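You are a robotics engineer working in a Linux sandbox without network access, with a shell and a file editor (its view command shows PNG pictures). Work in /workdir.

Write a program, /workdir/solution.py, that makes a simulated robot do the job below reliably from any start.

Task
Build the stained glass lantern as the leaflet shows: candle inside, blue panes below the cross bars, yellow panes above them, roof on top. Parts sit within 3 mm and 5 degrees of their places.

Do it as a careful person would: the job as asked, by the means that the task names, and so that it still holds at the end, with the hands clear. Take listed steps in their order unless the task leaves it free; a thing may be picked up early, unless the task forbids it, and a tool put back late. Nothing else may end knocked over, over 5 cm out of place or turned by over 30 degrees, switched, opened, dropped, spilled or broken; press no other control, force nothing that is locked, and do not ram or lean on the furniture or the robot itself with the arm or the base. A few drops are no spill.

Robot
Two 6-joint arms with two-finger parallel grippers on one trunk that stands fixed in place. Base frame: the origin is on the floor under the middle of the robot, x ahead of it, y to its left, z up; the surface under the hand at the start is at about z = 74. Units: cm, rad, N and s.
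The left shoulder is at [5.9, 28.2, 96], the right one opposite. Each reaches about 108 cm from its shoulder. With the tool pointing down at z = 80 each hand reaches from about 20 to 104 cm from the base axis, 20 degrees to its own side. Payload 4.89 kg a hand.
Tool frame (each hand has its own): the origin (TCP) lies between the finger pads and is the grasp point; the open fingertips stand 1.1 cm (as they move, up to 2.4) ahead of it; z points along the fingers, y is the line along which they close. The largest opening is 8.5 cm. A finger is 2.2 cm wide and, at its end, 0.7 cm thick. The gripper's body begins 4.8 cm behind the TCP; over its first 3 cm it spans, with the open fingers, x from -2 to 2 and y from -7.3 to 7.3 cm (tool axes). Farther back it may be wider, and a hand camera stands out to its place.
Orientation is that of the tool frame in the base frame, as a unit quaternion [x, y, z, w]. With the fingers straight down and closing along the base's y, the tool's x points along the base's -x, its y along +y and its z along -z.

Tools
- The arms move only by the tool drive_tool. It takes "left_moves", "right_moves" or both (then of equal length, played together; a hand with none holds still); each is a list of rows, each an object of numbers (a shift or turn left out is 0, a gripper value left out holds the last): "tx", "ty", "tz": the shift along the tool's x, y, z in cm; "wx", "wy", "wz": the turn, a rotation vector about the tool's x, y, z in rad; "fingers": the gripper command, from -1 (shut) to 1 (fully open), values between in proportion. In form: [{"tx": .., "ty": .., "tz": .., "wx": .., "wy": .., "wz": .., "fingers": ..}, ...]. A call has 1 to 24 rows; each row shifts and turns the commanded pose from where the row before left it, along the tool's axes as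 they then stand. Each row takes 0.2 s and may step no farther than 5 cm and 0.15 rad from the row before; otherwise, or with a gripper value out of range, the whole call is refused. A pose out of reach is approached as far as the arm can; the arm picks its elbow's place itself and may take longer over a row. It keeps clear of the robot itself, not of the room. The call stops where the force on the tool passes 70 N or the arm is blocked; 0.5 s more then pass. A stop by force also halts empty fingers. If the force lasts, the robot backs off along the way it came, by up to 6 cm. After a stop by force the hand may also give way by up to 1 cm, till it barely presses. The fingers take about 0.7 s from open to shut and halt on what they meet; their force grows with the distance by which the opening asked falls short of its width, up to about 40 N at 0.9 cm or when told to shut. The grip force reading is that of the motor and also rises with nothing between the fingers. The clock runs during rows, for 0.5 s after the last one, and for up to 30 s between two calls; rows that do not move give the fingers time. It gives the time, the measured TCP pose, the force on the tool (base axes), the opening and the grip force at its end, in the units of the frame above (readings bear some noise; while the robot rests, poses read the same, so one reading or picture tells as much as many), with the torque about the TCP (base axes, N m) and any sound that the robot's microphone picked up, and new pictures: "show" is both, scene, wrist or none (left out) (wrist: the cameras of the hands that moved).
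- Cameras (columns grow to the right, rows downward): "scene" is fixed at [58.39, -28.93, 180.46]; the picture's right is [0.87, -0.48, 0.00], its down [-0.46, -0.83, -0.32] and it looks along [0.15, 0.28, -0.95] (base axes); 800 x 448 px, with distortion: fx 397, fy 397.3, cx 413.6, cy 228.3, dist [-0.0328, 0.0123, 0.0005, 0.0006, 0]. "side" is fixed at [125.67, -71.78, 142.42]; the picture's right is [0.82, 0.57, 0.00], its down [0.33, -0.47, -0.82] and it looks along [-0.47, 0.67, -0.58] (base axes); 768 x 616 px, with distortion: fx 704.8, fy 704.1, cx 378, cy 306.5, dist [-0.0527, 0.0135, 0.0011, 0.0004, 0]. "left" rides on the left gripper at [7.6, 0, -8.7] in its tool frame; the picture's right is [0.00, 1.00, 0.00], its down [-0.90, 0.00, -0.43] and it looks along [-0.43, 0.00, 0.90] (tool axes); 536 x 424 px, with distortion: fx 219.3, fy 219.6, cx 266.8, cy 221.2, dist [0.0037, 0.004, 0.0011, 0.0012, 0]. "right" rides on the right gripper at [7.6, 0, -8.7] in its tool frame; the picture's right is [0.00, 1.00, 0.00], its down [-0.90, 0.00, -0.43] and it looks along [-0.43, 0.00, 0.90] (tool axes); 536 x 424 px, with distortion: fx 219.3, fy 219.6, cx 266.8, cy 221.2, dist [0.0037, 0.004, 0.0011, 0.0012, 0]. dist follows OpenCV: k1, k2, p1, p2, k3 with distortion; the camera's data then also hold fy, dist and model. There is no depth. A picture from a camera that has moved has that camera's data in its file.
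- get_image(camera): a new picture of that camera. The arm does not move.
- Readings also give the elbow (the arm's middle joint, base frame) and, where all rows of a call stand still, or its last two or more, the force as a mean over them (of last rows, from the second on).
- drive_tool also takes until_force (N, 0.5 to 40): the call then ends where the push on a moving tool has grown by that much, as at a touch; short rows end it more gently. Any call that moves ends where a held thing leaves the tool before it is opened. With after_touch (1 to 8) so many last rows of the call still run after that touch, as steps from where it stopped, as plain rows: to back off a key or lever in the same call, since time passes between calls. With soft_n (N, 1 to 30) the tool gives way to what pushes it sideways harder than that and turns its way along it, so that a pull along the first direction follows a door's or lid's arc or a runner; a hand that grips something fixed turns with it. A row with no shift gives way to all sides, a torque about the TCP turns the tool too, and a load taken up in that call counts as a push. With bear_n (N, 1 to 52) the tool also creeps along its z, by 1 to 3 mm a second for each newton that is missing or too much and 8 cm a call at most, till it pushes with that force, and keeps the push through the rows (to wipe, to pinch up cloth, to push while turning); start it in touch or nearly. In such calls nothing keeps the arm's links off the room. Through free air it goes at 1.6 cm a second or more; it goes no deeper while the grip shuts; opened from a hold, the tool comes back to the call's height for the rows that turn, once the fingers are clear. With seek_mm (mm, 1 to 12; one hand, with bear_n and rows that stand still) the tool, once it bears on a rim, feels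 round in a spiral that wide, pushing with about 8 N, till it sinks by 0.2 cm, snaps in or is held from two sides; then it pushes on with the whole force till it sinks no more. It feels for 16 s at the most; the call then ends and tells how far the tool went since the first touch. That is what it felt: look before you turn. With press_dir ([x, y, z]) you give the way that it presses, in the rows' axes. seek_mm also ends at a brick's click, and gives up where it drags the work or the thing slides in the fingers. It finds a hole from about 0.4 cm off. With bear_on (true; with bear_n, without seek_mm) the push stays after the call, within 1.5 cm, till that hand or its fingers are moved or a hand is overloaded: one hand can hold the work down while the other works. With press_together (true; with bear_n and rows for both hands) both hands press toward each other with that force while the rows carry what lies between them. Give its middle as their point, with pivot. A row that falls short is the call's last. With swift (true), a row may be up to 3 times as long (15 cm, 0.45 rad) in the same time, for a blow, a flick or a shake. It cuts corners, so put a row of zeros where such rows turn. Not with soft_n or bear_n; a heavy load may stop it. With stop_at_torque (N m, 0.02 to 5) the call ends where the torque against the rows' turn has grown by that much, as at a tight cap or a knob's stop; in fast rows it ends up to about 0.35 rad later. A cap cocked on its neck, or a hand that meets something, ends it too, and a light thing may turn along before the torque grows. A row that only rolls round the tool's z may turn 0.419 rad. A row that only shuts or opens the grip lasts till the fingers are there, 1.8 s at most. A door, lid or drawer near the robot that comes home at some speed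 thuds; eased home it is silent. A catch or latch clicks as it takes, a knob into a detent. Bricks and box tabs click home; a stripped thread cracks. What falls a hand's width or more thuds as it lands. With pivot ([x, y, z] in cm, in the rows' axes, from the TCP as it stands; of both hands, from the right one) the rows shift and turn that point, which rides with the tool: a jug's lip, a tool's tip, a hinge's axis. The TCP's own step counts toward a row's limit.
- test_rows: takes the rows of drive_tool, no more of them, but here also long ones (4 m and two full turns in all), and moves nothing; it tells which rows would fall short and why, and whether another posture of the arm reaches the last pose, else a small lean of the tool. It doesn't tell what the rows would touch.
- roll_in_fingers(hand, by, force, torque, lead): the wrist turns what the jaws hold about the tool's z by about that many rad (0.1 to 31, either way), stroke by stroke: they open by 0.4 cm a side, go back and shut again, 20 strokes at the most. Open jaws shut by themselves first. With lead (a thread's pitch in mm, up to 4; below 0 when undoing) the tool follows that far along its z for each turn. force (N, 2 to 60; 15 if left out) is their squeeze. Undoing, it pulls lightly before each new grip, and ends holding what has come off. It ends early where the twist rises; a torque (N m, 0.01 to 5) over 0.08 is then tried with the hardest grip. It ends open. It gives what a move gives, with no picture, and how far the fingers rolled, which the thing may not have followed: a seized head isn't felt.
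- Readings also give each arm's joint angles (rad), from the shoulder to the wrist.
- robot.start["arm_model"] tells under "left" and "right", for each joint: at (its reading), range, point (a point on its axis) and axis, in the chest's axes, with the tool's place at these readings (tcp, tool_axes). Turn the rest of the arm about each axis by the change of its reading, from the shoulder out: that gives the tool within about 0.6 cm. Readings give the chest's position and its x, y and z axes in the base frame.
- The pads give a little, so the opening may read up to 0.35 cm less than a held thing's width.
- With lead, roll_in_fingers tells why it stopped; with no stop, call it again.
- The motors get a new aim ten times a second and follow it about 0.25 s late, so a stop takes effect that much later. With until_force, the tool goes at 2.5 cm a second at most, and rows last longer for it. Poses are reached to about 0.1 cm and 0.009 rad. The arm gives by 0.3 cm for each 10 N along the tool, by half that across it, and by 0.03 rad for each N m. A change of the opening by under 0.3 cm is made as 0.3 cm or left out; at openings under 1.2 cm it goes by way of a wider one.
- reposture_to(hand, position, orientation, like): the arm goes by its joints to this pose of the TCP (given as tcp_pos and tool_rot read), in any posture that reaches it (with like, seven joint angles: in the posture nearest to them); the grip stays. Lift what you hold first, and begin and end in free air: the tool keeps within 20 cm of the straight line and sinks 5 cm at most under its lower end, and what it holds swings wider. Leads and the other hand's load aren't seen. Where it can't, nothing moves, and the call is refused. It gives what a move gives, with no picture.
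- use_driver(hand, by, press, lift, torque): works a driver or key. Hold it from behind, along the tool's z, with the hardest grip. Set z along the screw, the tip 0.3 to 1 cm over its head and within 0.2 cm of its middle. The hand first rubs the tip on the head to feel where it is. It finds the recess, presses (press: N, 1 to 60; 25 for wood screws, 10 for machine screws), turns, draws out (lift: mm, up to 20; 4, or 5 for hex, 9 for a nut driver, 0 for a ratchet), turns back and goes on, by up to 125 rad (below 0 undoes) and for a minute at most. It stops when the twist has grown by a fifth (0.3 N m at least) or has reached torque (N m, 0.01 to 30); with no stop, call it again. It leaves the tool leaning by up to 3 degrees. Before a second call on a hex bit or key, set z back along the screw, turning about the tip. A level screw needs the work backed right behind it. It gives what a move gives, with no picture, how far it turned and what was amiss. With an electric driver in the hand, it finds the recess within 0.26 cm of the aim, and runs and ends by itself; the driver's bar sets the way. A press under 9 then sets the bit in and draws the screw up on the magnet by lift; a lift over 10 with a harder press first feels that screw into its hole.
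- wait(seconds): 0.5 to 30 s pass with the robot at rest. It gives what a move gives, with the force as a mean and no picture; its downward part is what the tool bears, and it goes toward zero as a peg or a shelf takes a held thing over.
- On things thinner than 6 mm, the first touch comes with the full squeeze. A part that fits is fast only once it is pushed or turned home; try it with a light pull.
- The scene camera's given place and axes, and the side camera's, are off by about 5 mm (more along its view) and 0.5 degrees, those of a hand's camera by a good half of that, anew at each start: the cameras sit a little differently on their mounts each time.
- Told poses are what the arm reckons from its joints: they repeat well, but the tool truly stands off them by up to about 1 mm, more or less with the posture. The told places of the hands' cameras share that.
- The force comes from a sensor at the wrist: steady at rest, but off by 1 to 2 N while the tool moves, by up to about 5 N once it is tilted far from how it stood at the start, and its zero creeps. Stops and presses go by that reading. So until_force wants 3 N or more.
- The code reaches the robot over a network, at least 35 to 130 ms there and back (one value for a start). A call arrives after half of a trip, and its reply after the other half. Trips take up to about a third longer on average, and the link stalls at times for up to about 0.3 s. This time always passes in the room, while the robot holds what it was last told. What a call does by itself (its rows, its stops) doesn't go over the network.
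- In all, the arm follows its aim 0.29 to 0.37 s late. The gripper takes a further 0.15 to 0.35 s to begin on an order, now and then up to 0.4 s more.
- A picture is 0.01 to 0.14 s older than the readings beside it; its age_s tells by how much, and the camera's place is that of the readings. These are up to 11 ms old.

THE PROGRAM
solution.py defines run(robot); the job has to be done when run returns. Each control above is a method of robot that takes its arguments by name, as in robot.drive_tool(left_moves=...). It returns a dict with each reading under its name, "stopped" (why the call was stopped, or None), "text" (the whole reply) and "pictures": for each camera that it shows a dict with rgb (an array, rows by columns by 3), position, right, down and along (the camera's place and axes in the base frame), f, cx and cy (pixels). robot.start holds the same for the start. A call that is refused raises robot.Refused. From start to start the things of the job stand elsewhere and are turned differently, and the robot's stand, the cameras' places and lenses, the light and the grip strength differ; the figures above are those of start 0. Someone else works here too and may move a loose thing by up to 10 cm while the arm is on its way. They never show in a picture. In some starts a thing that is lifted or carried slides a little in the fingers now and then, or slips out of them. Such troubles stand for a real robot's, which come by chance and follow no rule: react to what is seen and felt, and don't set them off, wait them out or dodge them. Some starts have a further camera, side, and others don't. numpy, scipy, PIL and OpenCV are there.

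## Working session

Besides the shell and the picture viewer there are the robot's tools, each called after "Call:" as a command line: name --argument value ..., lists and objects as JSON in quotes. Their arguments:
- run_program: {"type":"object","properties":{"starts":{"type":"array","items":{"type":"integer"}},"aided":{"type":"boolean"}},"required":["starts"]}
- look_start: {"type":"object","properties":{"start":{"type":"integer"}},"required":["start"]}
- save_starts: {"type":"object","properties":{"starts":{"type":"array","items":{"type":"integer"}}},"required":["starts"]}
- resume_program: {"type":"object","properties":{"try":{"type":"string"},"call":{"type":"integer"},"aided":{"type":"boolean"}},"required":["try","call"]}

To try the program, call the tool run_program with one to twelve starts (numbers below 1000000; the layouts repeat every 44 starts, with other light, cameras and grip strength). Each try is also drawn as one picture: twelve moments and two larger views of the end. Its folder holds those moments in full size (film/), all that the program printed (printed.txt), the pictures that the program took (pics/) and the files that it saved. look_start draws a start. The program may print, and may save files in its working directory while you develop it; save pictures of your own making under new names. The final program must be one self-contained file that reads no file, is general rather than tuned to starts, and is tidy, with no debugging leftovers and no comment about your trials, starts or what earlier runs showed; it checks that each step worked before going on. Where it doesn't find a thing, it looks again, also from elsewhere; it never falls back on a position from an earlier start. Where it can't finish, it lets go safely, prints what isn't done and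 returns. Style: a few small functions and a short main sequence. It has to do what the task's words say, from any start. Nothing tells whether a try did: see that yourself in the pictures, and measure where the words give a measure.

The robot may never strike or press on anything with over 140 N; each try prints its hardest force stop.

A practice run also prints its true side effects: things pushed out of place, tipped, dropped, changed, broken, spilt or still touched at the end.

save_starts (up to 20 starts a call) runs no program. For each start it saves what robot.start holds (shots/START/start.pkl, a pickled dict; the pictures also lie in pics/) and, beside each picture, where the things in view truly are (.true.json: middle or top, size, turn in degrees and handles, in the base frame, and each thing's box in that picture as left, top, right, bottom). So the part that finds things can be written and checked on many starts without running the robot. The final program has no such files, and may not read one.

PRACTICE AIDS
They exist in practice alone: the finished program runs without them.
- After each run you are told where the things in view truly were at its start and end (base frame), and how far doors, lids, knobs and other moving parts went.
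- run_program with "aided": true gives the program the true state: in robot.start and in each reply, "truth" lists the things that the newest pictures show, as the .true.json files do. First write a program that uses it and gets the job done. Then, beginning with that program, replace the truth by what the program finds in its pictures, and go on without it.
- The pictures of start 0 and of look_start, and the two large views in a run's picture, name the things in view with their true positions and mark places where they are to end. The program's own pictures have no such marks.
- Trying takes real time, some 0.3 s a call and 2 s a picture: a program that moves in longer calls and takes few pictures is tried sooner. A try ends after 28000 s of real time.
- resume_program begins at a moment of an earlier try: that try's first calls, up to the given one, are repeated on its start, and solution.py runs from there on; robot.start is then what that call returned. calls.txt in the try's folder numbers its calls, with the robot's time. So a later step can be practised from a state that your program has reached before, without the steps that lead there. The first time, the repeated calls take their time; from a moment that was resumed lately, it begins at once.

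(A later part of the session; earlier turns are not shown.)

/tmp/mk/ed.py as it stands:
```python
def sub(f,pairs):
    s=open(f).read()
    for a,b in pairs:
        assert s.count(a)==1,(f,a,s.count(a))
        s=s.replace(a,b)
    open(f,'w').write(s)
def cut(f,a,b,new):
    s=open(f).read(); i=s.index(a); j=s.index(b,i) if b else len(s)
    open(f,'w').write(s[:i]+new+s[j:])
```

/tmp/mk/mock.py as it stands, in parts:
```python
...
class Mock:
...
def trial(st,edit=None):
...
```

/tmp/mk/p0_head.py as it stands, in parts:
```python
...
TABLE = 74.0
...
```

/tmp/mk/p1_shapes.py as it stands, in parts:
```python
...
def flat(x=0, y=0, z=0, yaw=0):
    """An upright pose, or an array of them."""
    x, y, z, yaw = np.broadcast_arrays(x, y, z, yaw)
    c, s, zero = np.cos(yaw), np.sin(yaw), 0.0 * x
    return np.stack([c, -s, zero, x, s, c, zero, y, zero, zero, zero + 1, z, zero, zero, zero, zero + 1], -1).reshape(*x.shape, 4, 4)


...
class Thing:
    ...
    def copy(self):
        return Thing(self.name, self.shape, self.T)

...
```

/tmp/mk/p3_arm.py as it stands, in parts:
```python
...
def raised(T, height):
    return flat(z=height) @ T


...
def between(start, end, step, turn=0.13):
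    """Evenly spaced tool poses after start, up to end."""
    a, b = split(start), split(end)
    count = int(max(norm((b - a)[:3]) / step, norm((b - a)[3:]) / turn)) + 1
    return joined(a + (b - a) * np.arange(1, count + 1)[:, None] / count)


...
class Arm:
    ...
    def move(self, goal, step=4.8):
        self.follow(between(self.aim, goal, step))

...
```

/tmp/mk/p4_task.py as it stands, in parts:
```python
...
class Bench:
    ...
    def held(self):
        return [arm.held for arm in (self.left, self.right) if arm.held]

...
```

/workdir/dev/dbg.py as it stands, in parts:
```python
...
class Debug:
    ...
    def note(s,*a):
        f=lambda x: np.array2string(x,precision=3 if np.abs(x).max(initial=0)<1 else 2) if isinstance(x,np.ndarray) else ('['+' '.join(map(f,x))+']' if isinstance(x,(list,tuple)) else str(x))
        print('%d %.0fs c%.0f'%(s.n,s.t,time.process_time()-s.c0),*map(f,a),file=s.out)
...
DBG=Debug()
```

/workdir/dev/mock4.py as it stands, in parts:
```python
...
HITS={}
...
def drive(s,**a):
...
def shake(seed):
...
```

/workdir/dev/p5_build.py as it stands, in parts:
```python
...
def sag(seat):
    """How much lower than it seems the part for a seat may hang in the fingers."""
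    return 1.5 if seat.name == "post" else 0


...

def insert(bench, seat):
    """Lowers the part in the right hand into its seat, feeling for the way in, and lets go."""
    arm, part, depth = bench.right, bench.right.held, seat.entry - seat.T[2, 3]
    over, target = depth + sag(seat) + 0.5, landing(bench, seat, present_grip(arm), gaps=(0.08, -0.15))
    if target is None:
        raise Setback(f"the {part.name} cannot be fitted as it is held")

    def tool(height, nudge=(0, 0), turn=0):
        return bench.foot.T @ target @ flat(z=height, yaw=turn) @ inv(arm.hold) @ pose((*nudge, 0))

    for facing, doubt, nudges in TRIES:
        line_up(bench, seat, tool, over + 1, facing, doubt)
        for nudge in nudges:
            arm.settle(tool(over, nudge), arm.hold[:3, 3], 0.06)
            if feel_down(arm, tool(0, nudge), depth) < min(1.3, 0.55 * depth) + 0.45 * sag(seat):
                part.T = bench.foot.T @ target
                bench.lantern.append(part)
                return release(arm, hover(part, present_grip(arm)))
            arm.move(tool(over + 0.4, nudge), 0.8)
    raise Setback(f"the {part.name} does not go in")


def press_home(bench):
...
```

```bash
cd /workdir/dev; cat p1_shapes.py; grep -n "lowered post\|seated post\|pressed post\|measure post" ../runs/019_start96/out.txt | head -80
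```

```text
# ---------------------------------------------------------------- poses and solids

def pose(place=(0, 0, 0), turn=(0, 0, 0)):
    """A pose from a place and a rotation vector, or an array of them."""
    T = np.zeros((*np.shape(turn)[:-1], 4, 4))
    T[..., :3, :3], T[..., :3, 3], T[..., 3, 3] = Rotation.from_rotvec(turn).as_matrix(), place, 1
    return T


def flat(x=0, y=0, z=0, yaw=0):
    """An upright pose, or an array of them."""
    x, y, z, yaw = np.broadcast_arrays(x, y, z, yaw)
    c, s, zero = np.cos(yaw), np.sin(yaw), 0.0 * x
    return np.stack([c, -s, zero, x, s, c, zero, y, zero, zero, zero + 1, z, zero, zero, zero, zero + 1], -1).reshape(*x.shape, 4, 4)


def around(T, pivot, shifts, turns):
    """The pose shifted over a level grid and turned about an upright through the pivot."""
    x, y, yaw = (a.ravel() for a in np.meshgrid(shifts, shifts, turns))
    return flat(x + pivot[0], y + pivot[1], 0, yaw) @ flat(-pivot[0], -pivot[1]) @ T


def carry(T, points):
    return points @ T[:3, :3].T + T[:3, 3]


def turn_of(T):
    return Rotation.from_matrix(T[:3, :3]).as_rotvec()


def unit(v):
    return v / np.maximum(norm(v, axis=-1, keepdims=True), 1e-9)


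def box(hx, hy, z0, z1, x=0, y=0, top=None, **looks):
    """A box between two heights; top = (hx, hy, x, y) gives it another upper face."""
    corners = np.array([[1, -1], [1, 1], [-1, 1], [-1, -1]])
    tx, ty, *middle = top or (hx, hy, x, y)
    return dict(low=np.c_[corners * (hx, hy) + (x, y), [z0] * 4],
                high=np.c_[corners * (tx, ty) + middle, [z1] * 4], **looks)


def drum(radius, z0, z1, sides=24, top=None, **looks):
    a = np.arange(sides) * 2 * np.pi / sides
    circle = np.c_[np.cos(a), np.sin(a)]
    return dict(low=np.c_[radius * circle, [z0] * sides], high=np.c_[(top or radius) * circle, [z1] * sides], **looks)


class Shape:
    """Convex solids, with points along their edges and on their faces.

    A solid's "edges" names those that show well in pictures (low, high, side), "colour" its
    colour class; a "hollow" one is a recess, of which only the rim counts.
    """

    def __init__(self, *solids, step=0.4):
        planes, edges, spots = [], [], []
        for solid in solids:
            low, high, shown = solid["low"], solid["high"], solid.get("edges", "low high side")
            sides = unit(np.cross(np.roll(low, -1, 0) - low, high - low))
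            up, round_ = np.array([0, 0, 1.0]), len(low) > 4
            if not solid.get("hollow"):
                normals = np.vstack([sides, up, -up])
                planes.append(np.c_[normals, (normals * np.vstack([low, high[0], low[0]])).sum(1)])
            for i, side in enumerate(sides):
                j = (i + 1) % len(low)
                for name, a, b, one, other in (("low", low[i], low[j], side, -up),
                                               ("high", high[i], high[j], 0.01 * side - up if solid.get("hollow") else side, up),
                                               ("side", low[i], high[i], side, sides[i - 1])):
                    count = max(1 + (len(low) == 4), round(norm(b - a) / step))
                    outline = solid.get("outline", False) or (round_ and name == "side")
                    along = unit(b - a) * (-1 if np.cross(one, other) @ (b - a) < 0 else 1)
                    edges += [[*(a + (b - a) * (k + 0.5) / count), *along, *one, *other, name in shown, outline,
                               BLUER.get(solid.get("colour"), 0)] for k in range(count)]
                if "colour" in solid and i % max(1, len(low) // 8) == 0:
                    for u, v in product((0.2, 0.5, 0.8)[round_:3 - round_], (0.25, 0.7)):
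                        foot, head = low[i] + u * (low[j] - low[i]), high[i] + u * (high[j] - high[i])
                        spots.append([*(foot + v * (head - foot)), *side, solid["colour"]])
                    for face, normal in ((high, up), (low, -up)):
                        spots.append([*(0.7 * face[i] + 0.3 * face.mean(0)), *normal, solid["colour"]])
        self.planes, self.starts = np.vstack(planes), np.cumsum([0] + [len(p) for p in planes[:-1]])
        self.corners = [np.vstack([s["low"], s["high"]]) for s in solids if not s.get("hollow")]
        edges = np.array(edges)
        self.points = np.vstack([edges[:, :3], *self.corners])
        self.edges = edges[(edges[:, 12] > 0) & (self.distance(edges[:, :3]) > -0.03)]
        spots = np.array(spots).reshape(-1, 7)
        self.spots = spots[self.distance(spots[:, :3] + 0.05 * spots[:, 3:6]) > 0]
        self.middle = (self.points.min(0) + self.points.max(0)) / 2
        self.half = np.ptp(self.points, axis=0) / 2
        self.radius = norm(self.half)
        self.levers = np.sqrt(self.radius ** 2 - self.half ** 2).clip(2)

    def middles(self, poses):
        return poses[:, :3] @ np.r_[self.middle, 1]

    def marks(self, poses):
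        """Numbers that tell poses apart: the middle, the extent and the up axis."""
        return np.c_[self.middles(poses), abs(poses[:, :3, :3]) @ self.half, poses[:, :3, 2]]

    def distance(self, points):
        """How far the points lie outside the shape, at least."""
        beyond = points @ self.planes[:, :3].T - self.planes[:, 3]
        return np.maximum.reduceat(beyond, self.starts, axis=1).min(1)

    def hides(self, eye, points, swell):
        """Which lines of sight from the eye to the points pass through the swollen shape."""
        room = self.planes[:, 3] + swell - self.planes[:, :3] @ eye
        rate = (points - eye) @ self.planes[:, :3].T + 1e-12
        enter = np.maximum.reduceat(np.where(rate < 0, room / rate, 0), self.starts, axis=1)
        leave = np.minimum.reduceat(np.where(rate > 0, room / rate, 1), self.starts, axis=1)
        return ((enter < leave) & (leave * norm(points - eye, axis=1)[:, None] > 2)).any(1)

    def facing(self, edges, eyes):
        """Which edge points each eye can see, and which way round those on the outline run."""
        one, other = (eyes @ edges[:, k:k + 3].T > (edges[:, :3] * edges[:, k:k + 3]).sum(1) for k in (6, 9))
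        return np.where(edges[:, 13] > 0, one ^ other, one | other), one.astype(np.float32) - other


class Thing:
    def __init__(self, name, shape, T):
        self.name, self.shape, self.T = name, shape, T

    @property
    def middle(self):
        return carry(self.T, self.shape.middle)

    @property
    def bottom(self):
        return (self.shape.points @ self.T[2, :3]).min() + self.T[2, 3]

    @property
    def top(self):
        return (self.shape.points @ self.T[2, :3]).max() + self.T[2, 3]

    def copy(self):
        return Thing(self.name, self.shape, self.T)

    def among(self, things, within=0.6):
        """Whether one of the things is of this kind and at this place."""
        return any(thing.name == self.name and norm(thing.middle - self.middle) < within for thing in things)

    def gap(self, other, within=2.0):
        """The clearance between two things, counted up to `within`."""
        least = within
        if norm(self.middle - other.middle) < self.shape.radius + other.shape.radius + within:
            for a, b in ((self, other), (other, self)):
                points = carry(inv(b.T) @ a.T, a.shape.points)
                points = points[(abs(points - b.shape.middle) < b.shape.half + within).all(1)]
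                least = b.shape.distance(points).min(initial=least)
        return least


# ---------------------------------------------------------------- the parts and the gripper

CORNERS = [(3.8, 3.8), (-3.8, 3.8), (-3.8, -3.8), (3.8, -3.8)]
SIDES = [(3.8, 0, QUARTER), (0, 3.8, 0), (-3.8, 0, QUARTER), (0, -3.8, 0)]
FLOOR = 0.6
PANE_SLOTS = list(product((-7.8, -2.6, 2.6, 7.8), (0, 9.2)))
POST_SLOTS = list(product((-6, 1), (-10.8, -4)))

FOOT = Shape(box(5.8, 5.8, 0, 0.7, edges="high", colour=DARK),
             *[box(1.13, 1.13, 0.7, 3.0, x, y, edges="side") for x, y in CORNERS],
             *[box(half, half, 2, z, x, y, edges="high", hollow=True) for x, y in CORNERS for half, z in ((1.13, 3.2), (0.71, 3.05))],
             *[box(*((0.8, 2.67) if x else (2.67, 0.8)), 0.7, 3.14, x, y, edges="high") for x, y, _ in SIDES],
             drum(2.54, 0.7, 3.2, 32, edges="high"), drum(2.06, 2, 3.2, 32, edges="high", hollow=True))
SLEEVE = Shape(drum(2.0, 0, 2.8, colour=BRASS), drum(1.74, 2, 2.8, edges="high", hollow=True))
CANDLE = Shape(drum(1.69, 0, 4.6, colour=WHITE), drum(0.4, 4.6, 5.2, 8, edges=""), drum(0.4, 5.2, 6.4, 8, 0.05, edges="side"))
POST = Shape(box(0.7, 0.7, 0, 15, colour=STEEL),
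             *[box(*half, 0, 15, edges="side") for half in ((0.701, 0.24), (0.24, 0.701))])
BAR = Shape(box(2.9, 0.45, 0, 1.0, colour=GREY), *[box(0.29, 0.15, 0, 1.0, x, outline=True) for x in (-3.16, 3.16)], step=0.3)
PANES = {colour: Shape(box(3.45, 0.15, 0, 5.4, outline=True, colour=colour)) for colour in (BLUE, YELLOW)}
ROOF = Shape(box(4.9, 4.9, 0, 1.15, edges=""), box(5.42, 5.42, 1.15, 4.0, top=(0.9, 0.9, 0, 0), edges="low side", colour=COPPER),
             drum(1.1, 4.0, 6.6, edges="high"))
TRAY = Shape(box(10.1, 13.6, 0, FLOOR, edges=""), box(10.1, 13.6, 0, 0.75, edges="high", colour=PLY, hollow=True),
             *[box(0.2, 14, 0, 0.95, x, 0, edges="") for x in (-10.3, 10.3)],
             *[box(10.1, 0.2, 0, 0.95, 0, y, edges="") for y in (-13.8, 13.8)], step=0.6)
PLATE, TOWER = Shape(box(5.8, 5.8, 0, 0.8)), Shape(box(4.6, 4.6, 0, 16))
PANE_HOLDER = Shape(box(3.85, 0.5, 0, 1.4, edges="high side"))
POST_HOLDER = Shape(box(1.19, 1.19, 0, 2.05, edges="high side"), box(0.77, 0.77, 1, 2.05, edges="high", hollow=True))


def tips(opening):
    """How far the fingertips stand ahead of the TCP."""
    return np.interp(opening, [0, 1.5, 3, 4.5, 6, 7.3, 8.5], [2.4, 2.4, 2.33, 2.17, 1.9, 1.55, 1.1])


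@lru_cache(None)
def gripper(opening):
    end, solids = tips(opening), []
    for side in (-1, 1):
        pad = side * opening / 2
        solids += [box(1.1, 0.35, end - 0.7, end, 0, pad + side * 0.35),
                   box(1.1, 0.68, end - 3.75, end - 0.7, 0, pad + side * 0.68),
                   box(1.5, 1.55, end - 4.4, end - 3.4, 0, pad + side * 1.55, top=(1.45, 0.7, 0, pad + side * 0.7)),
                   box(2.0, 3.3, -7.0, end - 4.4, 0, side * (3.2 + opening / 10), top=(2.0, 1.6, 0, pad + side * 1.6))]
    return Shape(*solids, box(2.0, 6.5, -9, -7), box(2.0, 4.0, -7, -4.8), drum(3.8, -18, -8.5, 8), drum(5.4, -30, -18, 8),
                 box(1.4, 1.7, -12.7, -8.7, -3.9), box(3.2, 1.7, -13, -8.4, 6.9), step=0.8)


133:120 237s c49   measure post  
136:123 244s c49   lowered post left 2.73 of 2.40 [0 0] 4 [ 0.4 -0.6  1.1]
138:124 246s c49   lowered post left 2.73 of 2.40 [0 0] 8 [ 0.3 -0.4  1.3]
141:128 254s c49   lowered post left 2.73 of 2.40 [0.2 0] 4 [0.  0.2 0.4]
143:129 255s c49   lowered post left 2.73 of 2.40 [0.2 0] 8 [ 0.6 -0.2  0.7]
146:135 266s c49   lowered post left 2.76 of 2.40 [-0.2 0] 4 [-0.1 -0.3  0.2]
148:136 268s c49   lowered post left 2.76 of 2.40 [-0.2 0] 8 [-0.2  0.   1. ]
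156:141 272s c50   measure post  
161:145 280s c50   lowered post left 2.73 of 2.40 [0 0] 4 [-0.3  0.2  0.7]
163:146 281s c50   lowered post left 2.73 of 2.40 [0 0] 8 [0.1 0.1 0.8]
166:150 289s c50   lowered post left 2.74 of 2.40 [0 0.2] 4 [-0.4 -0.6  1. ]
168:151 291s c50   lowered post left 2.74 of 2.40 [0 0.2] 8 [-0.5 -0.4  2.2]
171:155 298s c50   lowered post left 2.76 of 2.40 [0 -0.2] 4 [0.1 0.5 0.6]
173:156 300s c50   lowered post left 2.76 of 2.40 [0 -0.2] 8 [0.  0.7 0.6]
176:160 307s c50   lowered post left 3.21 of 2.40 [0.45 0] 4 [ 0.5 -0.3  0.1]
178:161 309s c50   lowered post left 3.14 of 2.40 [0.45 0] 8 [ 0.8 -0.2  0.2]
181:166 317s c50   lowered post left 3.64 of 2.40 [-0.45 0] 4 [ 0.2 -0.4 -0.3]
183:167 319s c50   lowered post left 3.50 of 2.40 [-0.45 0] 8 [-1.2  0.2  1.3]
191:172 323s c51   measure post  
194:174 329s c51   lowered post left 2.77 of 2.40 [0 0] 4 [0.3 0.4 0.2]
196:175 330s c51   lowered post left 2.77 of 2.40 [0 0] 8 [0.2 0.3 0.7]
199:181 341s c51   lowered post left 2.78 of 2.40 [0.2 0.2] 4 [-0.2 -0.2  0.6]
201:182 343s c51   lowered post left 2.78 of 2.40 [0.2 0.2] 8 [-0.2  0.   0.8]
204:186 350s c52   lowered post left 2.79 of 2.40 [-0.2 -0.2] 4 [-0.4  1.5  0.9]
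206:187 352s c52   lowered post left 2.79 of 2.40 [-0.2 -0.2] 8 [-0.1  1.4  0.8]
209:190 358s c52   lowered post left 2.79 of 2.40 [0.2 -0.2] 4 [0.3 0.9 0.9]
211:191 360s c52   lowered post left 2.79 of 2.40 [0.2 -0.2] 8 [0.1 1.1 1.5]
214:195 368s c52   lowered post left 2.79 of 2.40 [-0.2 0.2] 4 [ 0.  -0.4  1. ]
216:196 370s c52   lowered post left 2.79 of 2.40 [-0.2 0.2] 8 [ 0.  -0.4  0.7]
219:200 377s c52   lowered post left 3.04 of 2.40 [0.45 0] 4 [0.3 0.1 0.1]
221:201 378s c52   lowered post left 2.94 of 2.40 [0.45 0] 8 [0.9 0.  0.1]
224:204 384s c52   lowered post left 3.46 of 2.40 [-0.45 0] 4 [-0.4  0.3  0.3]
226:205 386s c52   lowered post left 3.46 of 2.40 [-0.45 0] 8 [-0.3  0.5  0.8]
259:239 454s c59   measure post  
262:241 460s c59   lowered post left 2.82 of 2.40 [0 0] 4 [-0.1  0.2  0.9]
264:242 462s c59   lowered post left 2.82 of 2.40 [0 0] 8 [0.1 0.3 1.1]
267:247 471s c59   lowered post left 2.84 of 2.40 [0.2 0] 4 [-0.5  0.3  1.2]
269:248 472s c59   lowered post left 2.84 of 2.40 [0.2 0] 8 [0.  0.1 1.3]
272:252 480s c59   lowered post left 2.84 of 2.40 [-0.2 0] 4 [-0.1  0.1  0.8]
274:253 482s c59   lowered post left 2.84 of 2.40 [-0.2 0] 8 [0.2 0.  1. ]
372:337 645s c101   measure post  
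376:340 655s c101   lowered post left 0.08 of 2.40 [0 0] 4 [ 0.1 -0.2  0.7]
380:344 663s c101   pressed post left -0.02 4 [-0.3  0.4  1.3] 
381:346 664s c101   seated post 
398:360 697s c108   measure post  
402:365 710s c108   lowered post left -0.01 of 2.40 [0 0] 4 [-0.3 -0.1  0.8]
406:369 718s c108   pressed post left -0.03 4 [-0.3 -0.1  1.2] 
407:371 719s c109   seated post 
423:384 744s c111   measure post  
427:387 754s c111   lowered post left 0.09 of 2.40 [0 0] 4 [-0.1 -0.1  1.2]
431:391 762s c111   pressed post left -0.03 4 [0.  0.2 1.5] 
432:393 763s c111   seated post 
451:407 794s c114   measure post  
455:410 804s c114   lowered post left -0.02 of 2.40 [0 0] 4 [0.4 0.4 0.8]
459:414 813s c114   pressed post left -0.02 4 [0.2 0.3 1.8] 
460:416 814s c114   seated post 
```

```bash
cd /workdir/dev; cat mock.py | head -170; cat mock4.py; cat build.py
```

```text
"""kinematic mock of the task layer on surveyed worlds"""
import off; from off import *
import traceback
G=off.__dict__
def blind(): G.update(gauge=lambda *a:True); Arm.look=lambda s:None
class Mock:
    def __init__(s):
        s.T={'left':pointing(60,28,100),'right':pointing(66,-36,102)}; s.w={'left':8.5,'right':8.5}; s.t=0; s.n=0
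        s.start={'arm_model':{k:{'point':[[6,y,0]]} for k,y in(('left',42),('right',-42))},'chest position':[0,0,96],**s.rep()}
    def rep(s):
        r={'stopped':None,'text':''}
        for k,T in s.T.items(): r.update({k+'_tcp_pos':T[:3,3],k+'_tool_rot':Rotation.from_matrix(T[:3,:3]).as_quat(),k+'_width':s.w[k],k+'_wrist_force':[0,0,0]})
        return r
    def drive_tool(s,**a):
        s.n+=1
        for k in s.T:
            for row in a.get(k+'_moves',[]):
                v=[row.get(q,0) for q in('tx','ty','tz','wx','wy','wz')]
                assert norm(v[:3])<=5 and norm(v[3:])<=.15,v
                s.T[k]=s.T[k]@pose(v[:3],v[3:]); s.t+=.2
                if 'fingers' in row:
                    s.w[k]=(row['fingers']+1)*4.25; s.t+=.7
                    if s.w[k]<.01 and 'grip' in sys._getframe(2).f_locals: s.w[k]=sys._getframe(2).f_locals['grip'].width
        s.t+=.6
        return s.rep()
def world(b,st):
    W=pickle.load(open(f'/workdir/dev/worlds/w{st}.pkl','rb'))
    for name,T,half in W:
        sh=TRAY if name=='tray' else (PANE_HOLDER if half[0]>2 else POST_HOLDER) if name=='holder' else Shape(box(30,30,0,19 if half[2]==15 else 2*half[2],edges=""),step=3) if name=='surroundings' else None
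        t=b.add(name,T,sh)
        if name=='tray': b.racks.append([t])
        if name=='foot': b.lantern.append(t)
        if name=='post' or 'pane' in name: b.racks[name!='post'].append(t)
def trial(st,edit=None):
    m=Mock(); keep={}; m.Refused=KeyboardInterrupt
    def survey(b):
        if not keep:
            world(b,st); keep['b']=b
            if edit: edit(b)
        b.sure=True
    def persist(b,step,*a):
        if not b.sure: survey(b)
        try: step(b,*a)
        except Setback as e: keep['e']='SETBACK '+str(e)+' @'+' '.join(f.name for f in traceback.extract_tb(e.__traceback__)[1:]); raise
    def press(b):
        arm,part=b.right,b.lantern[-1]; arm.narrow(max(0,arm.width-1.4)); top=next(T for T in between(arm.aim,raised(arm.aim,-9),0.04) if arm.hand(T).gap(part)<0)
        if arm.room(top,without=[part,b.left])<.1 or abs(arm.hand(top).bottom-part.top+1.8*(part.name=='candle'))>.4: keep['p']=keep.get('p','')+' press %s %.2f %.2f'%(part.name,arm.room(top,without=[part,b.left]),arm.hand(top).bottom-part.top)
        arm.move(raised(top,.1),.5); arm.move(raised(top,max(t.top for t in b.lantern)-part.top+3),2)
    def count(f):
        def g(*a): keep[f.__name__]=keep.get(f.__name__,0)+1; return f(*a)
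        return g
    G.update(survey=survey,persist=persist,locate=lambda *a,**k:True,measure=lambda *a:None,foot_views=lambda *a:None,press_home=press,print=lambda *a:0,**{f.__name__:count(f) for f in ORIG})
    blind()
    t0=time.process_time()
    G['run'](m); del G['print']
    print(st,keep.get('e','ok'),len(keep['b'].lantern),'sim %.0f calls %d cpu %.0f'%(m.t,m.n,time.process_time()-t0),*[keep.get(f.__name__,0) for f in ORIG],keep.get('p',''),flush=True)
    return keep['b']
ORIG=[hand_over,set_down]
if __name__=='__main__':
    note=DBG.note
    DBG.note=lambda *a: sys.stdout.write(' '.join(map(str,a))+'\n') if len(sys.argv)==2 and not a[0].startswith('  ') else None
    for st in sys.argv[1:]: trial(st)
"""kinematic mock with a collision monitor and random displacements: seeds"""
from mock import *
import mock
HITS={}
_drive=Mock.drive_tool
def who():
    f=sys._getframe(2); names=[]
    while f:
        if f.f_code.co_filename.endswith(('p4_task.py','p5_build.py')) or f.f_code.co_name in('rise','travel','press'): names.append(f.f_code.co_name)
        f=f.f_back
    return '<'.join(names[:3])
def drive(s,**a):
    b=getattr(Mock,'b',None); side=next(k for k in s.T if k+'_moves' in a); rows=a[side+'_moves']; T=s.T[side]; w0=s.w[side]
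    s.n+=1
    for row in rows:
        v=[row.get(q,0) for q in('tx','ty','tz','wx','wy','wz')]
        assert norm(v[:3])<=5 and norm(v[3:])<=.15,v
        old=s.T[side]; s.T[side]=old@pose(v[:3],v[3:]); s.t+=.2
        if 'fingers' in row:
            s.w[side]=(row['fingers']+1)*4.25; s.t+=.7
            if sys._getframe(2).f_code.co_name=='shut' and s.w[side]<.01: s.w[side]=sys._getframe(2).f_locals['grip'].width
        if not b: continue
        arm=getattr(b,side); ctx=None; stop=False
        n=int(norm(v[:3])/1.5)+1
        for T,w in [(old@pose(np.array(v[:3])*(i+1)/n,np.array(v[3:])*(i+1)/n),s.w[side]) for i in range(n)]+[(old,(w0+s.w[side])/2)]*('fingers' in row):
            movers=[arm.hand(T,w)]+([Thing('load '+arm.held.name,arm.held.shape,T@arm.hold)] if arm.held else [])
            for m in movers:
                for t in b.things+[arm.other.hand()]:
                    if t is arm.held or t.name in('site',) or (t.name=='hand' and t in b.things): continue
                    g=m.gap(t,0.3)
                    if g<-.06:
                        ctx=ctx or who(); key=(ctx,side[0],m.name,t.name); HITS[key]=min(HITS.get(key,0),g)
                if m.bottom<TABLE-.05: HITS[(who(),side[0],m.name,'table')]=m.bottom-TABLE
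            if arm.joints(T)[0]<-.3: HITS[(who(),side[0],'reach','')]=arm.joints(T)[0]
    s.t+=.6
    return s.rep()
Mock.drive_tool=drive
def lower(s,legs,force=4):
    goal=legs[-1][0]; f=sys._getframe(1).f_code.co_name; left={'feel_down':.9,'set_down':.4,'drag_out':.6,'press_home':.9}.get(f,0)
    s.drive(between(s.aim,raised(goal,left),.5)); return left
Arm.lower=lower
def shake(seed):
    def edit(b):
        Mock.b=b; rnd=np.random.default_rng(seed)
        if seed<40: return
        for _ in range(rnd.integers(1,3)):
            c=[t for t in b.things if t.name in('sleeve','candle','cross bar','roof','foot')]; t=c[rnd.integers(len(c))]; T0=t.T
            for _ in range(200):
                d=rnd.uniform(0,10); a=rnd.uniform(0,6.3); T=flat(d*np.cos(a),d*np.sin(a))@T0@flat(yaw=rnd.normal(0,.5)); x,y,_=carry(T,t.shape.points).T
                fl=b.floor(x,y); t.T=raised(T,fl.max()-T[2,3])
                if np.ptp(fl)==0 and x.min()>min(r.T[0,3] for r in b.trays)-12 and x.max()<b.trays[1].T[0,3]+18 and all(o is t or t.gap(o)>(-.02 if o.name=='tray' else .5) for o in b.things) and (t.name!='foot' or fl.max()==TABLE): break
            else: t.T=T0
    return edit
if __name__=='__main__':
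    DBG.note=lambda *a: sys.stdout.write(' '.join(map(str,a))+' | ') if (os.environ.get('V') and not a[0].startswith('  ')) or (a[0]=='   route' and not a[-1]) else None
    for seed in eval(sys.argv[1]):
        HITS.clear(); Mock.b=None; sys.stdout.write('%d: '%seed); trial(seed%40,shake(seed))
        def usual(k):
            c,_,m,t=k
            return ('fetch_foot' in c and (m,t)==('hand','foot') and 'travel' not in c) or (c.startswith('rise<pick') and t=='holder' and m.split()[-1] in('post','pane')) or (c.startswith(('insert','feel_down')) and (m[5:],t) in [('sleeve','foot'),('candle','sleeve'),('candle','foot'),('post','foot'),('blue pane','post'),('cross bar','post'),('yellow pane','post'),('roof','post'),('roof','yellow pane')])
        for k,g in HITS.items():
          if not usual(k): print('    ',*k,'%.2f'%g,flush=True)
import glob,sys,re
src=''.join(open(f).read() for f in sorted(glob.glob('/workdir/dev/p[0-9]_*.py')))
mode=sys.argv[1] if len(sys.argv)>1 else 'dbg'
if mode=='final':
    src=''.join(l for l in src.splitlines(True) if not l.rstrip().endswith('#D')).rstrip()+'\n'
else:
    src+='\n'+open('/workdir/dev/dbg.py').read()
    if mode!='dbg': src+='\n'+open('/workdir/dev/'+mode).read()
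    src+='''
_run=run
def run(robot):
    try: _run(DBG.wrap(robot))
    except Exception: DBG.note(traceback.format_exc()); print(traceback.format_exc()[-90:])
    DBG.note('END')
'''
open('/workdir/solution.py','w').write(src); compile(src,'s','exec'); print(len(src.splitlines()),'lines')
```

```bash
cd /workdir/dev; cp -r /workdir/dev /tmp/dev_bak_2345 2>/dev/null; python - <<'E'
from ed import *
sub('p5_build.py',[('''def insert(bench, seat):
''','''def sound(arm, on_rim):
    """Touches the socket's rim with the post in the hand, which tells how far it has slid lengthwise."""
    arm.move(raised(arm.aim, 3), 1)
    arm.move(raised(on_rim, 5), 1)
    slid = arm.lower([(raised(on_rim, -0.3), 0.15)]) - 0.3
    DBG.note("  sounded %.2f" % slid)  #D
    arm.hold = arm.hold @ flat(z=-max(0, slid))
    arm.move(raised(arm.aim, 2), 1)


def insert(bench, seat):
'''),
('''            arm.move(tool(over + 0.4, nudge), 0.8)
''','''            arm.move(tool(over + 0.4, nudge), 0.8)
        if sag(seat):
            sound(arm, tool(depth, (0.8, 0)))
''')])
E
cat > mock6.py <<'E'
"""a post slid far in the fingers"""
from mock4 import *
import mock4
H={}
def lower(s,legs,force=4):
    goal=legs[-1][0]; f=sys._getframe(1).f_code.co_name; left={'feel_down':.9,'set_down':.4,'drag_out':.6,'press_home':.9}.get(f,0)
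    if s.held and s.held.name=='post' and f in('feel_down','sound'):
        h0=H.setdefault(id(s.held),s.hold.copy())
        left=max(0,TABLE+(.8 if f=='feel_down' else 3.2)-((goal@h0)[2,3]-2.75))
        sys.stdout.write('%s %.2f | '%(f,left))
    s.drive(between(s.aim,raised(goal,left),.5)); return left
Arm.lower=lower
DBG.note=lambda *a:None
for seed in eval(sys.argv[1]):
    HITS.clear(); Mock.b=None; H.clear(); trial(seed%40,shake(seed))
    for k,g in HITS.items():
        if 'sound' in k[0] or 'line_up' in k[0]: print('    ',*k,'%.2f'%g,flush=True)
E
python build.py dbg; (python mock6.py "[8]" & python mock6.py "[21]" & wait)
```

```text
1813 lines
feel_down 3.65 | feel_down 3.65 | feel_down 3.65 | feel_down 3.65 | feel_down 3.65 | feel_down 3.65 | sound 3.05 | feel_down 0.90 | feel_down 3.65 | feel_down 3.65 | feel_down 3.65 | feel_down 3.65 | feel_down 3.65 | feel_down 3.65 | sound 3.05 | feel_down 0.90 | feel_down 3.65 | feel_down 3.65 | feel_down 3.65 | feel_down 3.65 | feel_down 3.65 | feel_down 3.65 | sound 3.05 | feel_down 0.90 | feel_down 3.65 | feel_down 3.65 | feel_down 3.65 | feel_down 3.65 | feel_down 3.65 | feel_down 3.65 | sound 3.05 | feel_down 0.90 | 8 ok 20 sim 957 calls 526 cpu 69 6 2 
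feel_down 3.65 | feel_down 3.65 | feel_down 3.65 | feel_down 3.65 | feel_down 3.65 | feel_down 3.65 | sound 3.05 | feel_down 0.90 | feel_down 3.65 | feel_down 3.65 | feel_down 3.65 | feel_down 3.65 | feel_down 3.65 | feel_down 3.65 | sound 3.05 | feel_down 0.90 | feel_down 3.65 | feel_down 3.65 | feel_down 3.65 | feel_down 3.65 | feel_down 3.65 | feel_down 3.65 | sound 3.05 | feel_down 0.90 | feel_down 3.65 | feel_down 3.65 | feel_down 3.65 | feel_down 3.65 | feel_down 3.65 | feel_down 3.65 | sound 3.05 | feel_down 0.90 | 21 ok 20 sim 992 calls 539 cpu 74 8 0 
```

```bash
cd /workdir/dev; python build.py final; cd /workdir; grep -n "DBG\|#D\|sys\.\|open(\|pickle\|truth" solution.py; python -m pyflakes solution.py 2>&1 | head; awk 'length>150' solution.py | wc -l; sed -n '/^# -* \(seeing\|vision\|looking\|pictures\|finding\)/,/^# -* moving/p' solution.py | head -280
```

```text
1734 lines
python3.13: No module named pyflakes
0
# ---------------------------------------------------------------- seeing

def ramp(value, none, full):
    return np.clip((value - none) / (full - none), 0, 1)


def slopes_of(image):
    return [cv2.Sobel(image, cv2.CV_32F, *order) / 8 for order in ((1, 0), (0, 1))]


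class View:
    """One picture of a hand camera, freed of distortion, with the camera's pose."""

    def __init__(self, picture, arm, hands):
        self.arm, self.hands = arm, hands
        axes = Rotation.from_matrix(np.transpose([picture[k] for k in ("right", "down", "along")]))
        self.told = pose(picture["position"], axes.as_rotvec())
        self.T = self.told @ arm.mount
        self.focal = np.array([picture["f"], picture.get("fy", picture["f"])])
        self.centre = np.array([picture["cx"], picture["cy"]]) - 0.5
        K = np.diag([*self.focal, 1.0])
        K[:2, 2] = self.centre
        self.size = np.array(picture["rgb"].shape[1::-1])
        maps = cv2.initUndistortRectifyMap(K, np.array(picture.get("dist", [0.0] * 5)), None, K, tuple(self.size), cv2.CV_32FC1)
        self.rgb = cv2.remap(picture["rgb"].astype(np.float32), *maps, cv2.INTER_CUBIC, borderMode=cv2.BORDER_REPLICATE).clip(0, 255)

    def pixels(self, points):
        local = (points - self.T[:3, 3]) @ self.T[:3, :3]
        return local[..., :2] / np.maximum(local[..., 2:], 0.5) * self.focal + self.centre

    def within(self, pixels, border=4):
        return ((pixels > border) & (pixels < self.size - 1 - border)).all(-1)

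    @cached_property
    def smooth(self):
        return cv2.GaussianBlur(np.sqrt(self.rgb + 10), (0, 0), 0.6)

    @cached_property
    def lines(self):
        """At each pixel: how surely an edge passes (a vector at twice its angle), and where it gets bluer."""
        gx, gy = slopes_of(self.smooth)
        xx, yy, xy = (cv2.GaussianBlur((a * b).sum(2), (0, 0), 0.7) for a, b in ((gx, gx), (gy, gy), (gx, gy)))
        bluer = np.dstack(slopes_of(cv2.GaussianBlur(self.tints[..., 1], (0, 0), 0.8)))
        crest = (xx + yy) / (cv2.dilate(xx + yy, np.ones((3, 3))) + 1e-6)
        return np.dstack([np.dstack([xx - yy, 2 * xy]) * (crest ** 2 / (xx + yy + 0.06))[..., None],
                          bluer / np.sqrt((bluer ** 2).sum(2, keepdims=True) + 0.0002)])

    @cached_property
    def tints(self):
        """Redness, blueness and brightness at each pixel."""
        red, green, blue = cv2.split(np.log(cv2.GaussianBlur(self.rgb, (0, 0), 1) + 8))
        return np.dstack([red - green, blue - green, green])

    def table_tint(self):
        points = np.array(list(product(np.arange(68, 104.0), np.arange(-56, 28.0), [TABLE])))
        u, v = self.pixels(points).T.astype(int).clip(0, self.size[:, None] - 1)
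        return np.median(self.tints[v, u][self.uncovered([])[v, u] > 0], axis=0)

    @cached_property
    def colours(self):
        """How well each pixel suits each colour class, judged against the table's wood."""
        red, blue, light = cv2.split(self.tints - np.float32([*self.arm.wood, 0]))
        off_wood = np.hypot(red, blue)[:self.size[1] * 2 // 3]
        light = light - np.median(light[:len(off_wood)][off_wood < max(0.06, np.percentile(off_wood, 5))])
        rust = red + blue / 2
        return np.dstack([ramp(blue - 0.3 * light.clip(0, 0.3), -0.05, 0.15) * ramp(blue, 0.45, 0.35),
                          ramp(light, 0, -0.5) * ramp(blue, -0.15, 0.1) * ramp(blue, 0.45, 0.35),
                          ramp(light, -0.3, 0.45) * ramp(blue, 0.03, 0.2),
                          ramp(blue, -0.2, -0.45) * ramp(light, 0.2, -0.2) * ramp(rust, 0.12, 0),
                          ramp(rust, 0.06, 0.18) * ramp(blue, 0.2, 0.05),
                          ramp(blue, 0.3, 0.5),
                          ramp(blue, -0.15, -0.35) * ramp(light, -0.7, -0.3) * ramp(rust, 0.05, -0.05),
                          ramp(red, -0.02, -0.07) * ramp(light, -0.2, 0.15) * ramp(blue, 0.45, 0.35),
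                          ramp(blue, -0.25, 0.2) * ramp(blue, 0.45, 0.35)])

    def uncovered(self, things):
        """1 where neither a hand nor one of the things fills the picture."""
        mask = np.zeros(self.size[::-1], np.float32)
        mask[3:-3, 3:-3] = 1
        for thing in [*things, *self.hands]:
            for corners in thing.shape.corners[thing.name in ("tray", "surroundings"):]:
                points = carry(thing.T, corners)
                if ((points - self.T[:3, 3]) @ self.T[:3, 2]).min() > 1:
                    outline = cv2.convexHull(self.pixels(points).round().astype(np.int32))
                    cv2.polylines(cv2.fillConvexPoly(mask, outline, 0), [outline], True, 0, 3)
        return mask

    def edges_of(self, thing, things):
        """The thing's edge points in plain sight and their directions, in the base frame."""
        eye, shape = self.T[:3, 3], thing.shape
        edges = shape.edges[shape.facing(shape.edges, carry(inv(thing.T), eye))[0]]
        points = carry(thing.T, edges[:, :3])
        seen = self.within(self.pixels(points), 7)
        others = [other for other in {thing, *things, *self.hands} if other.name != "surroundings"] * int(seen.any())
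        sight = thing.middle - eye
        for other in others:
            aside = other.middle - eye
            aside -= sight * min(max(aside @ sight / (sight @ sight), 0), 1)
            if seen.any() and norm(aside) < other.shape.radius + shape.radius:
                swell = 0.15 if other in self.hands else -0.03
                back = inv(other.T)
                seen[seen] = ~other.shape.hides(carry(back, eye), carry(back, points[seen]), swell)
        return points[seen], edges[seen, 3:6] @ thing.T[:3, :3].T

    def match(self, points, directions, radius):
        """Looks across each edge point for the picture's edge: offsets, weights and slopes."""
        at = self.pixels(points)
        along = unit(self.pixels(points + 0.01 * directions) - at)
        across = along[:, ::-1] * (1, -1)
        steps = np.arange(-radius - 0.75, radius + 0.8, 0.25)
        grid = at[:, None, None] + steps[:, None, None] * across[:, None, None] + [[-1], [0], [1]] * along[:, None, None]
        profile = np.stack([map_coordinates(self.smooth[..., c], [grid[..., 1], grid[..., 0]], order=1, mode="nearest")
                            for c in range(3)], -1).mean(2)
        rise = norm(profile[:, 4:] - profile[:, :-4], axis=2)
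        before, here, after, steps = rise[:, :-2], rise[:, 1:-1], rise[:, 2:], steps[3:-3]
        crests = np.where((here >= before) & (here >= after), here, 0)
        best = np.arange(len(at)), np.argmax(crests * np.exp(-0.5 * (steps / radius) ** 2), 1)
        bend = np.minimum(before[best] - 2 * here[best] + after[best], -1e-6)
        offsets = steps[best[1]] + 0.125 * np.clip((before[best] - after[best]) / bend, -1, 1)
        slopes = np.stack([((self.pixels(points + 0.01 * axis) - at) * across).sum(1) for axis in np.eye(3)], 1) / 0.01
        return offsets, np.clip(crests[best] / 0.5 - 0.2, 0, 1), slopes

    def bears_out(self, points, directions):
        """How well the picture shows an edge at each point, and one that runs in that direction."""
        offsets, weights, _ = self.match(points, directions, 1.5)
        at = self.pixels(points)
        u, v = unit(self.pixels(points + 0.01 * directions) - at).T
        cosine, sine = (map_coordinates(self.lines[..., k], at.T[::-1], order=1) for k in (0, 1))
        return (weights * np.exp(-2 * offsets ** 2) + cosine * (v * v - u * u) - sine * 2 * u * v) / 2


class Play:
    """Room for things or cameras to move as one, with its spread along and about a frame's axes."""

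    def __init__(self, members, spread, frame=None):
        self.members, self.spread, self.frame, self.moved = members, np.array(spread) + 1e-5, frame, np.zeros(6)

    def frame_of(self, member):
        return member.T if self.frame is None else self.frame


def fit(fitted, views, plays, things, radii=(3, 2, 1.5, 1.5)):
    """Moves the plays' members until the fitted things' edges lie on those in the pictures."""
    spread = np.concatenate([play.spread for play in plays])
    for radius in radii:
        rows, offsets, weights = [np.zeros((0, len(spread)))], [[]], [[]]
        for view, thing in product(views, fitted):
            points, directions = view.edges_of(thing, things)
            offset, weight, slopes = view.match(points, directions, radius)
            row = np.zeros((len(points), len(plays), 6))
            for (k, play), (member, sign) in product(enumerate(plays), ((thing, 1), (view, -1))):
                if member in play.members:
                    F = play.frame_of(member)
                    row[:, k] += sign * np.hstack([slopes @ F[:3, :3], np.cross(points - F[:3, 3], slopes) @ F[:3, :3]])
            rows.append(row.reshape(len(points), len(spread)))
            offsets.append(offset)
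            weights.append(weight)
        J, offsets, weights = np.vstack(rows), np.concatenate(offsets), np.concatenate(weights)
        moved, step = np.concatenate([play.moved for play in plays]), np.zeros(len(spread))
        for scale in (radius, radius / 2, radius / 3, radius / 3):
            JW = J.T * (weights / (1 + ((offsets - J @ step) / scale) ** 2))
            step = np.linalg.solve(JW @ J + np.diag(spread ** -2), JW @ offsets - moved / spread ** 2)
        for play, change in zip(plays, step.reshape(-1, 6)):
            play.moved = play.moved + change
            for member in play.members:
                F = play.frame_of(member)
                member.T = F @ pose(change[:3], change[3:]) @ inv(F) @ member.T


def support(shown, views, things):
    """The share of the things' visible edges that the pictures bear out."""
    shares = np.hstack([view.bears_out(*view.edges_of(thing, things)) for view, thing in product(views, shown)])
    return shares.sum() / (len(shares) + 5)


def best_fit(group, changes, spread, frame, shown, views, things, doubt=0.04):
    """Fits things or a camera from where they are and, with some doubt, from changed places; keeps the best, and gives its support."""
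    before, results = [member.T for member in group], []
    for change in [np.eye(4), *changes]:
        for member, T in zip(group, before):
            member.T = change @ T
        fit(shown, views, [Play(group, spread, frame)], things, (2, 1.5, 1.5))
        results.append((support(shown, views, things) - doubt * bool(results), [member.T for member in group]))
    score, poses = max(results, key=lambda result: result[0])
    for member, T in zip(group, poses):
        member.T = T
    return score


def peaks(rating, places, count, apart):
    """Which entries rate best, of those whose places lie apart."""
    best = []
    while len(best) < count and rating.max() > -1:
        best.append(rating.argmax())
        rating = np.where(norm(places - places[best[-1]], axis=1) < apart, -1, rating)
    return best


class Search:
    """Rates poses of a shape by the edges and colours that the known things leave unexplained."""

    def __init__(self, views, things):
        self.views, self.maps = views, {}
        self.masks = [view.uncovered(things) for view in views]

    def line_maps(self, blur):
        if blur not in self.maps:
            self.maps[blur] = [cv2.GaussianBlur(view.lines * mask[..., None], (0, 0), blur)
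                               for view, mask in zip(self.views, self.masks)]
        return self.maps[blur]

    def rate(self, shape, poses, blur=0.5, edges=120):
        edges, spots = shape.edges[::1 + len(shape.edges) // edges], shape.spots[::1 + len(shape.spots) // 150]
        classes, sums = spots[:, 6].astype(int), np.zeros((6, len(poses)))
        for view, mask, lines in zip(self.views, self.masks, self.line_maps(blur)):
            chosen = np.flatnonzero(view.within(view.pixels(shape.middles(poses)), 0))
            for part in np.array_split(chosen, 1 + len(chosen) // 1500):
                M = np.float32(inv(view.T) @ poses[part])[:, :3]
                eyes = -np.einsum("kji,kj->ki", M[..., :3], M[..., 3])
                (x, y, z), at = self.project(view, M, edges)
                dx, dy, dz = np.moveaxis(M[..., :3] @ np.float32(edges[:, 3:6].T), 1, 0)
                nx, ny = y * dz - z * dy, z * dx - x * dz
                length = np.sqrt(nx * nx + ny * ny) + 1e-6
                nx, ny, line = nx / length, ny / length, lines[at]
                seen, side = shape.facing(edges, eyes)
                weight, side, counted = seen * length / (z * z + 100), side * edges[:, 14], 0.85 * mask[at] + 0.15
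                _, at = self.project(view, M, spots)
                shown = mask[at] * (unit(eyes - shape.middle) @ spots[:, 3:6].T).clip(0)
                sums[:, part] += [term.sum(1) for term in (
                    weight * (line[..., 0] * (nx * nx - ny * ny) + line[..., 1] * 2 * nx * ny), weight * counted,
                    weight * -side * (line[..., 2] * nx + line[..., 3] * ny), weight * abs(side) * counted,
                    shown * view.colours[(*at, classes)], shown)]
        edge, outline, colour = sums[0::2] / (sums[1::2] + [[0.05], [0.05], [0.5]])
        return np.sqrt(edge.clip(0) * (outline if edges[:, 14].any() else edge).clip(0)) * (0.3 + 0.7 * colour)

    @staticmethod
    def project(view, M, rows):
        x, y, z = np.moveaxis(M[..., :3] @ np.float32(rows[:, :3].T) + M[..., 3:], 1, 0)
        z = z.clip(1)
        return (x, y, z), tuple((c / z * float(view.focal[k]) + float(view.centre[k] + 0.5)).astype(np.int32).clip(0, view.size[k] - 1)
                                for k, c in ((1, y), (0, x)))

    def best(self, shape, poses, step, tries=3):
        """The best separate matches near the given poses, which lie a step apart: [(rating, pose)]."""
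        rating, middles, found = self.rate(shape, poses, 2.5 * step, 60), shape.middles(poses), []
        while len(found) < tries and rating.max(initial=0) > 0:
            T = poses[rating.argmax()]
            rating[rating.argmax()] = 0
            for fine, blur in ((step, 2.5 * step), (step / 2, 1.2), (step / 4, 0.8)):
                shifts = fine * np.arange(-2, 3)
                near = around(T, carry(T, shape.middle), shifts, shifts / shape.radius / 1.5)
                scores = self.rate(shape, near, blur)
                T = near[scores.argmax()]
            rating[(abs(carry(inv(T), middles) - shape.middle) < 1.4 * shape.half + step).all(1)] = 0
            found.append((scores.max(), T))
        return sorted(found, key=lambda match: -match[0])

    def tinted(self, colour, points):
        """How well the pictures suit a colour class at the points."""
        total, count = np.zeros(len(points)), 0.3
        for view, mask in zip(self.views, self.masks):
            u, v = view.pixels(points).T.astype(int).clip(0, view.size[:, None] - 1)
            total, count = total + mask[v, u] * cv2.blur(view.colours[..., colour], (3, 3))[v, u], count + mask[v, u]
        return total / count


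# ---------------------------------------------------------------- moving
# ---------------------------------------------------------------- finding the parts

def overview(bench):
    """Pictures of the whole table from above everything on it, each time from other places."""
    left, right, views = bench.left, bench.right, []
    dx, dy, turn = ((0, 0, 0), (-3, 4, 0.3), (-1, -4, -0.25))[bench.surveys % 3]
    for arm, x, y, yaw, lean, wanted in (
            (right, 75, -42, 0, 0, 1), (right, 86, -44, 0.5, -0.26, 1),
            (left, 75, 16, 0, 0, 1), (left, 86, 14, 0, -0.26, 1), (left, 80, 0, 0, -0.26, 1), (left, 62, 26, 0, 0, 0),
            (right, 88, -26, 0, -0.26, 1), (right, 75, -26, 0, 0, 1), (right, 75, -8, 0, 0, 1), (right, 86, -8, 0, -0.26, 1),
            (right, 66, -36, 0, 0, 0)):
        arm.travel(pointing(x + dx, y + dy, TABLE + 28.5, yaw + turn, lean), OPEN)
        if wanted:
```

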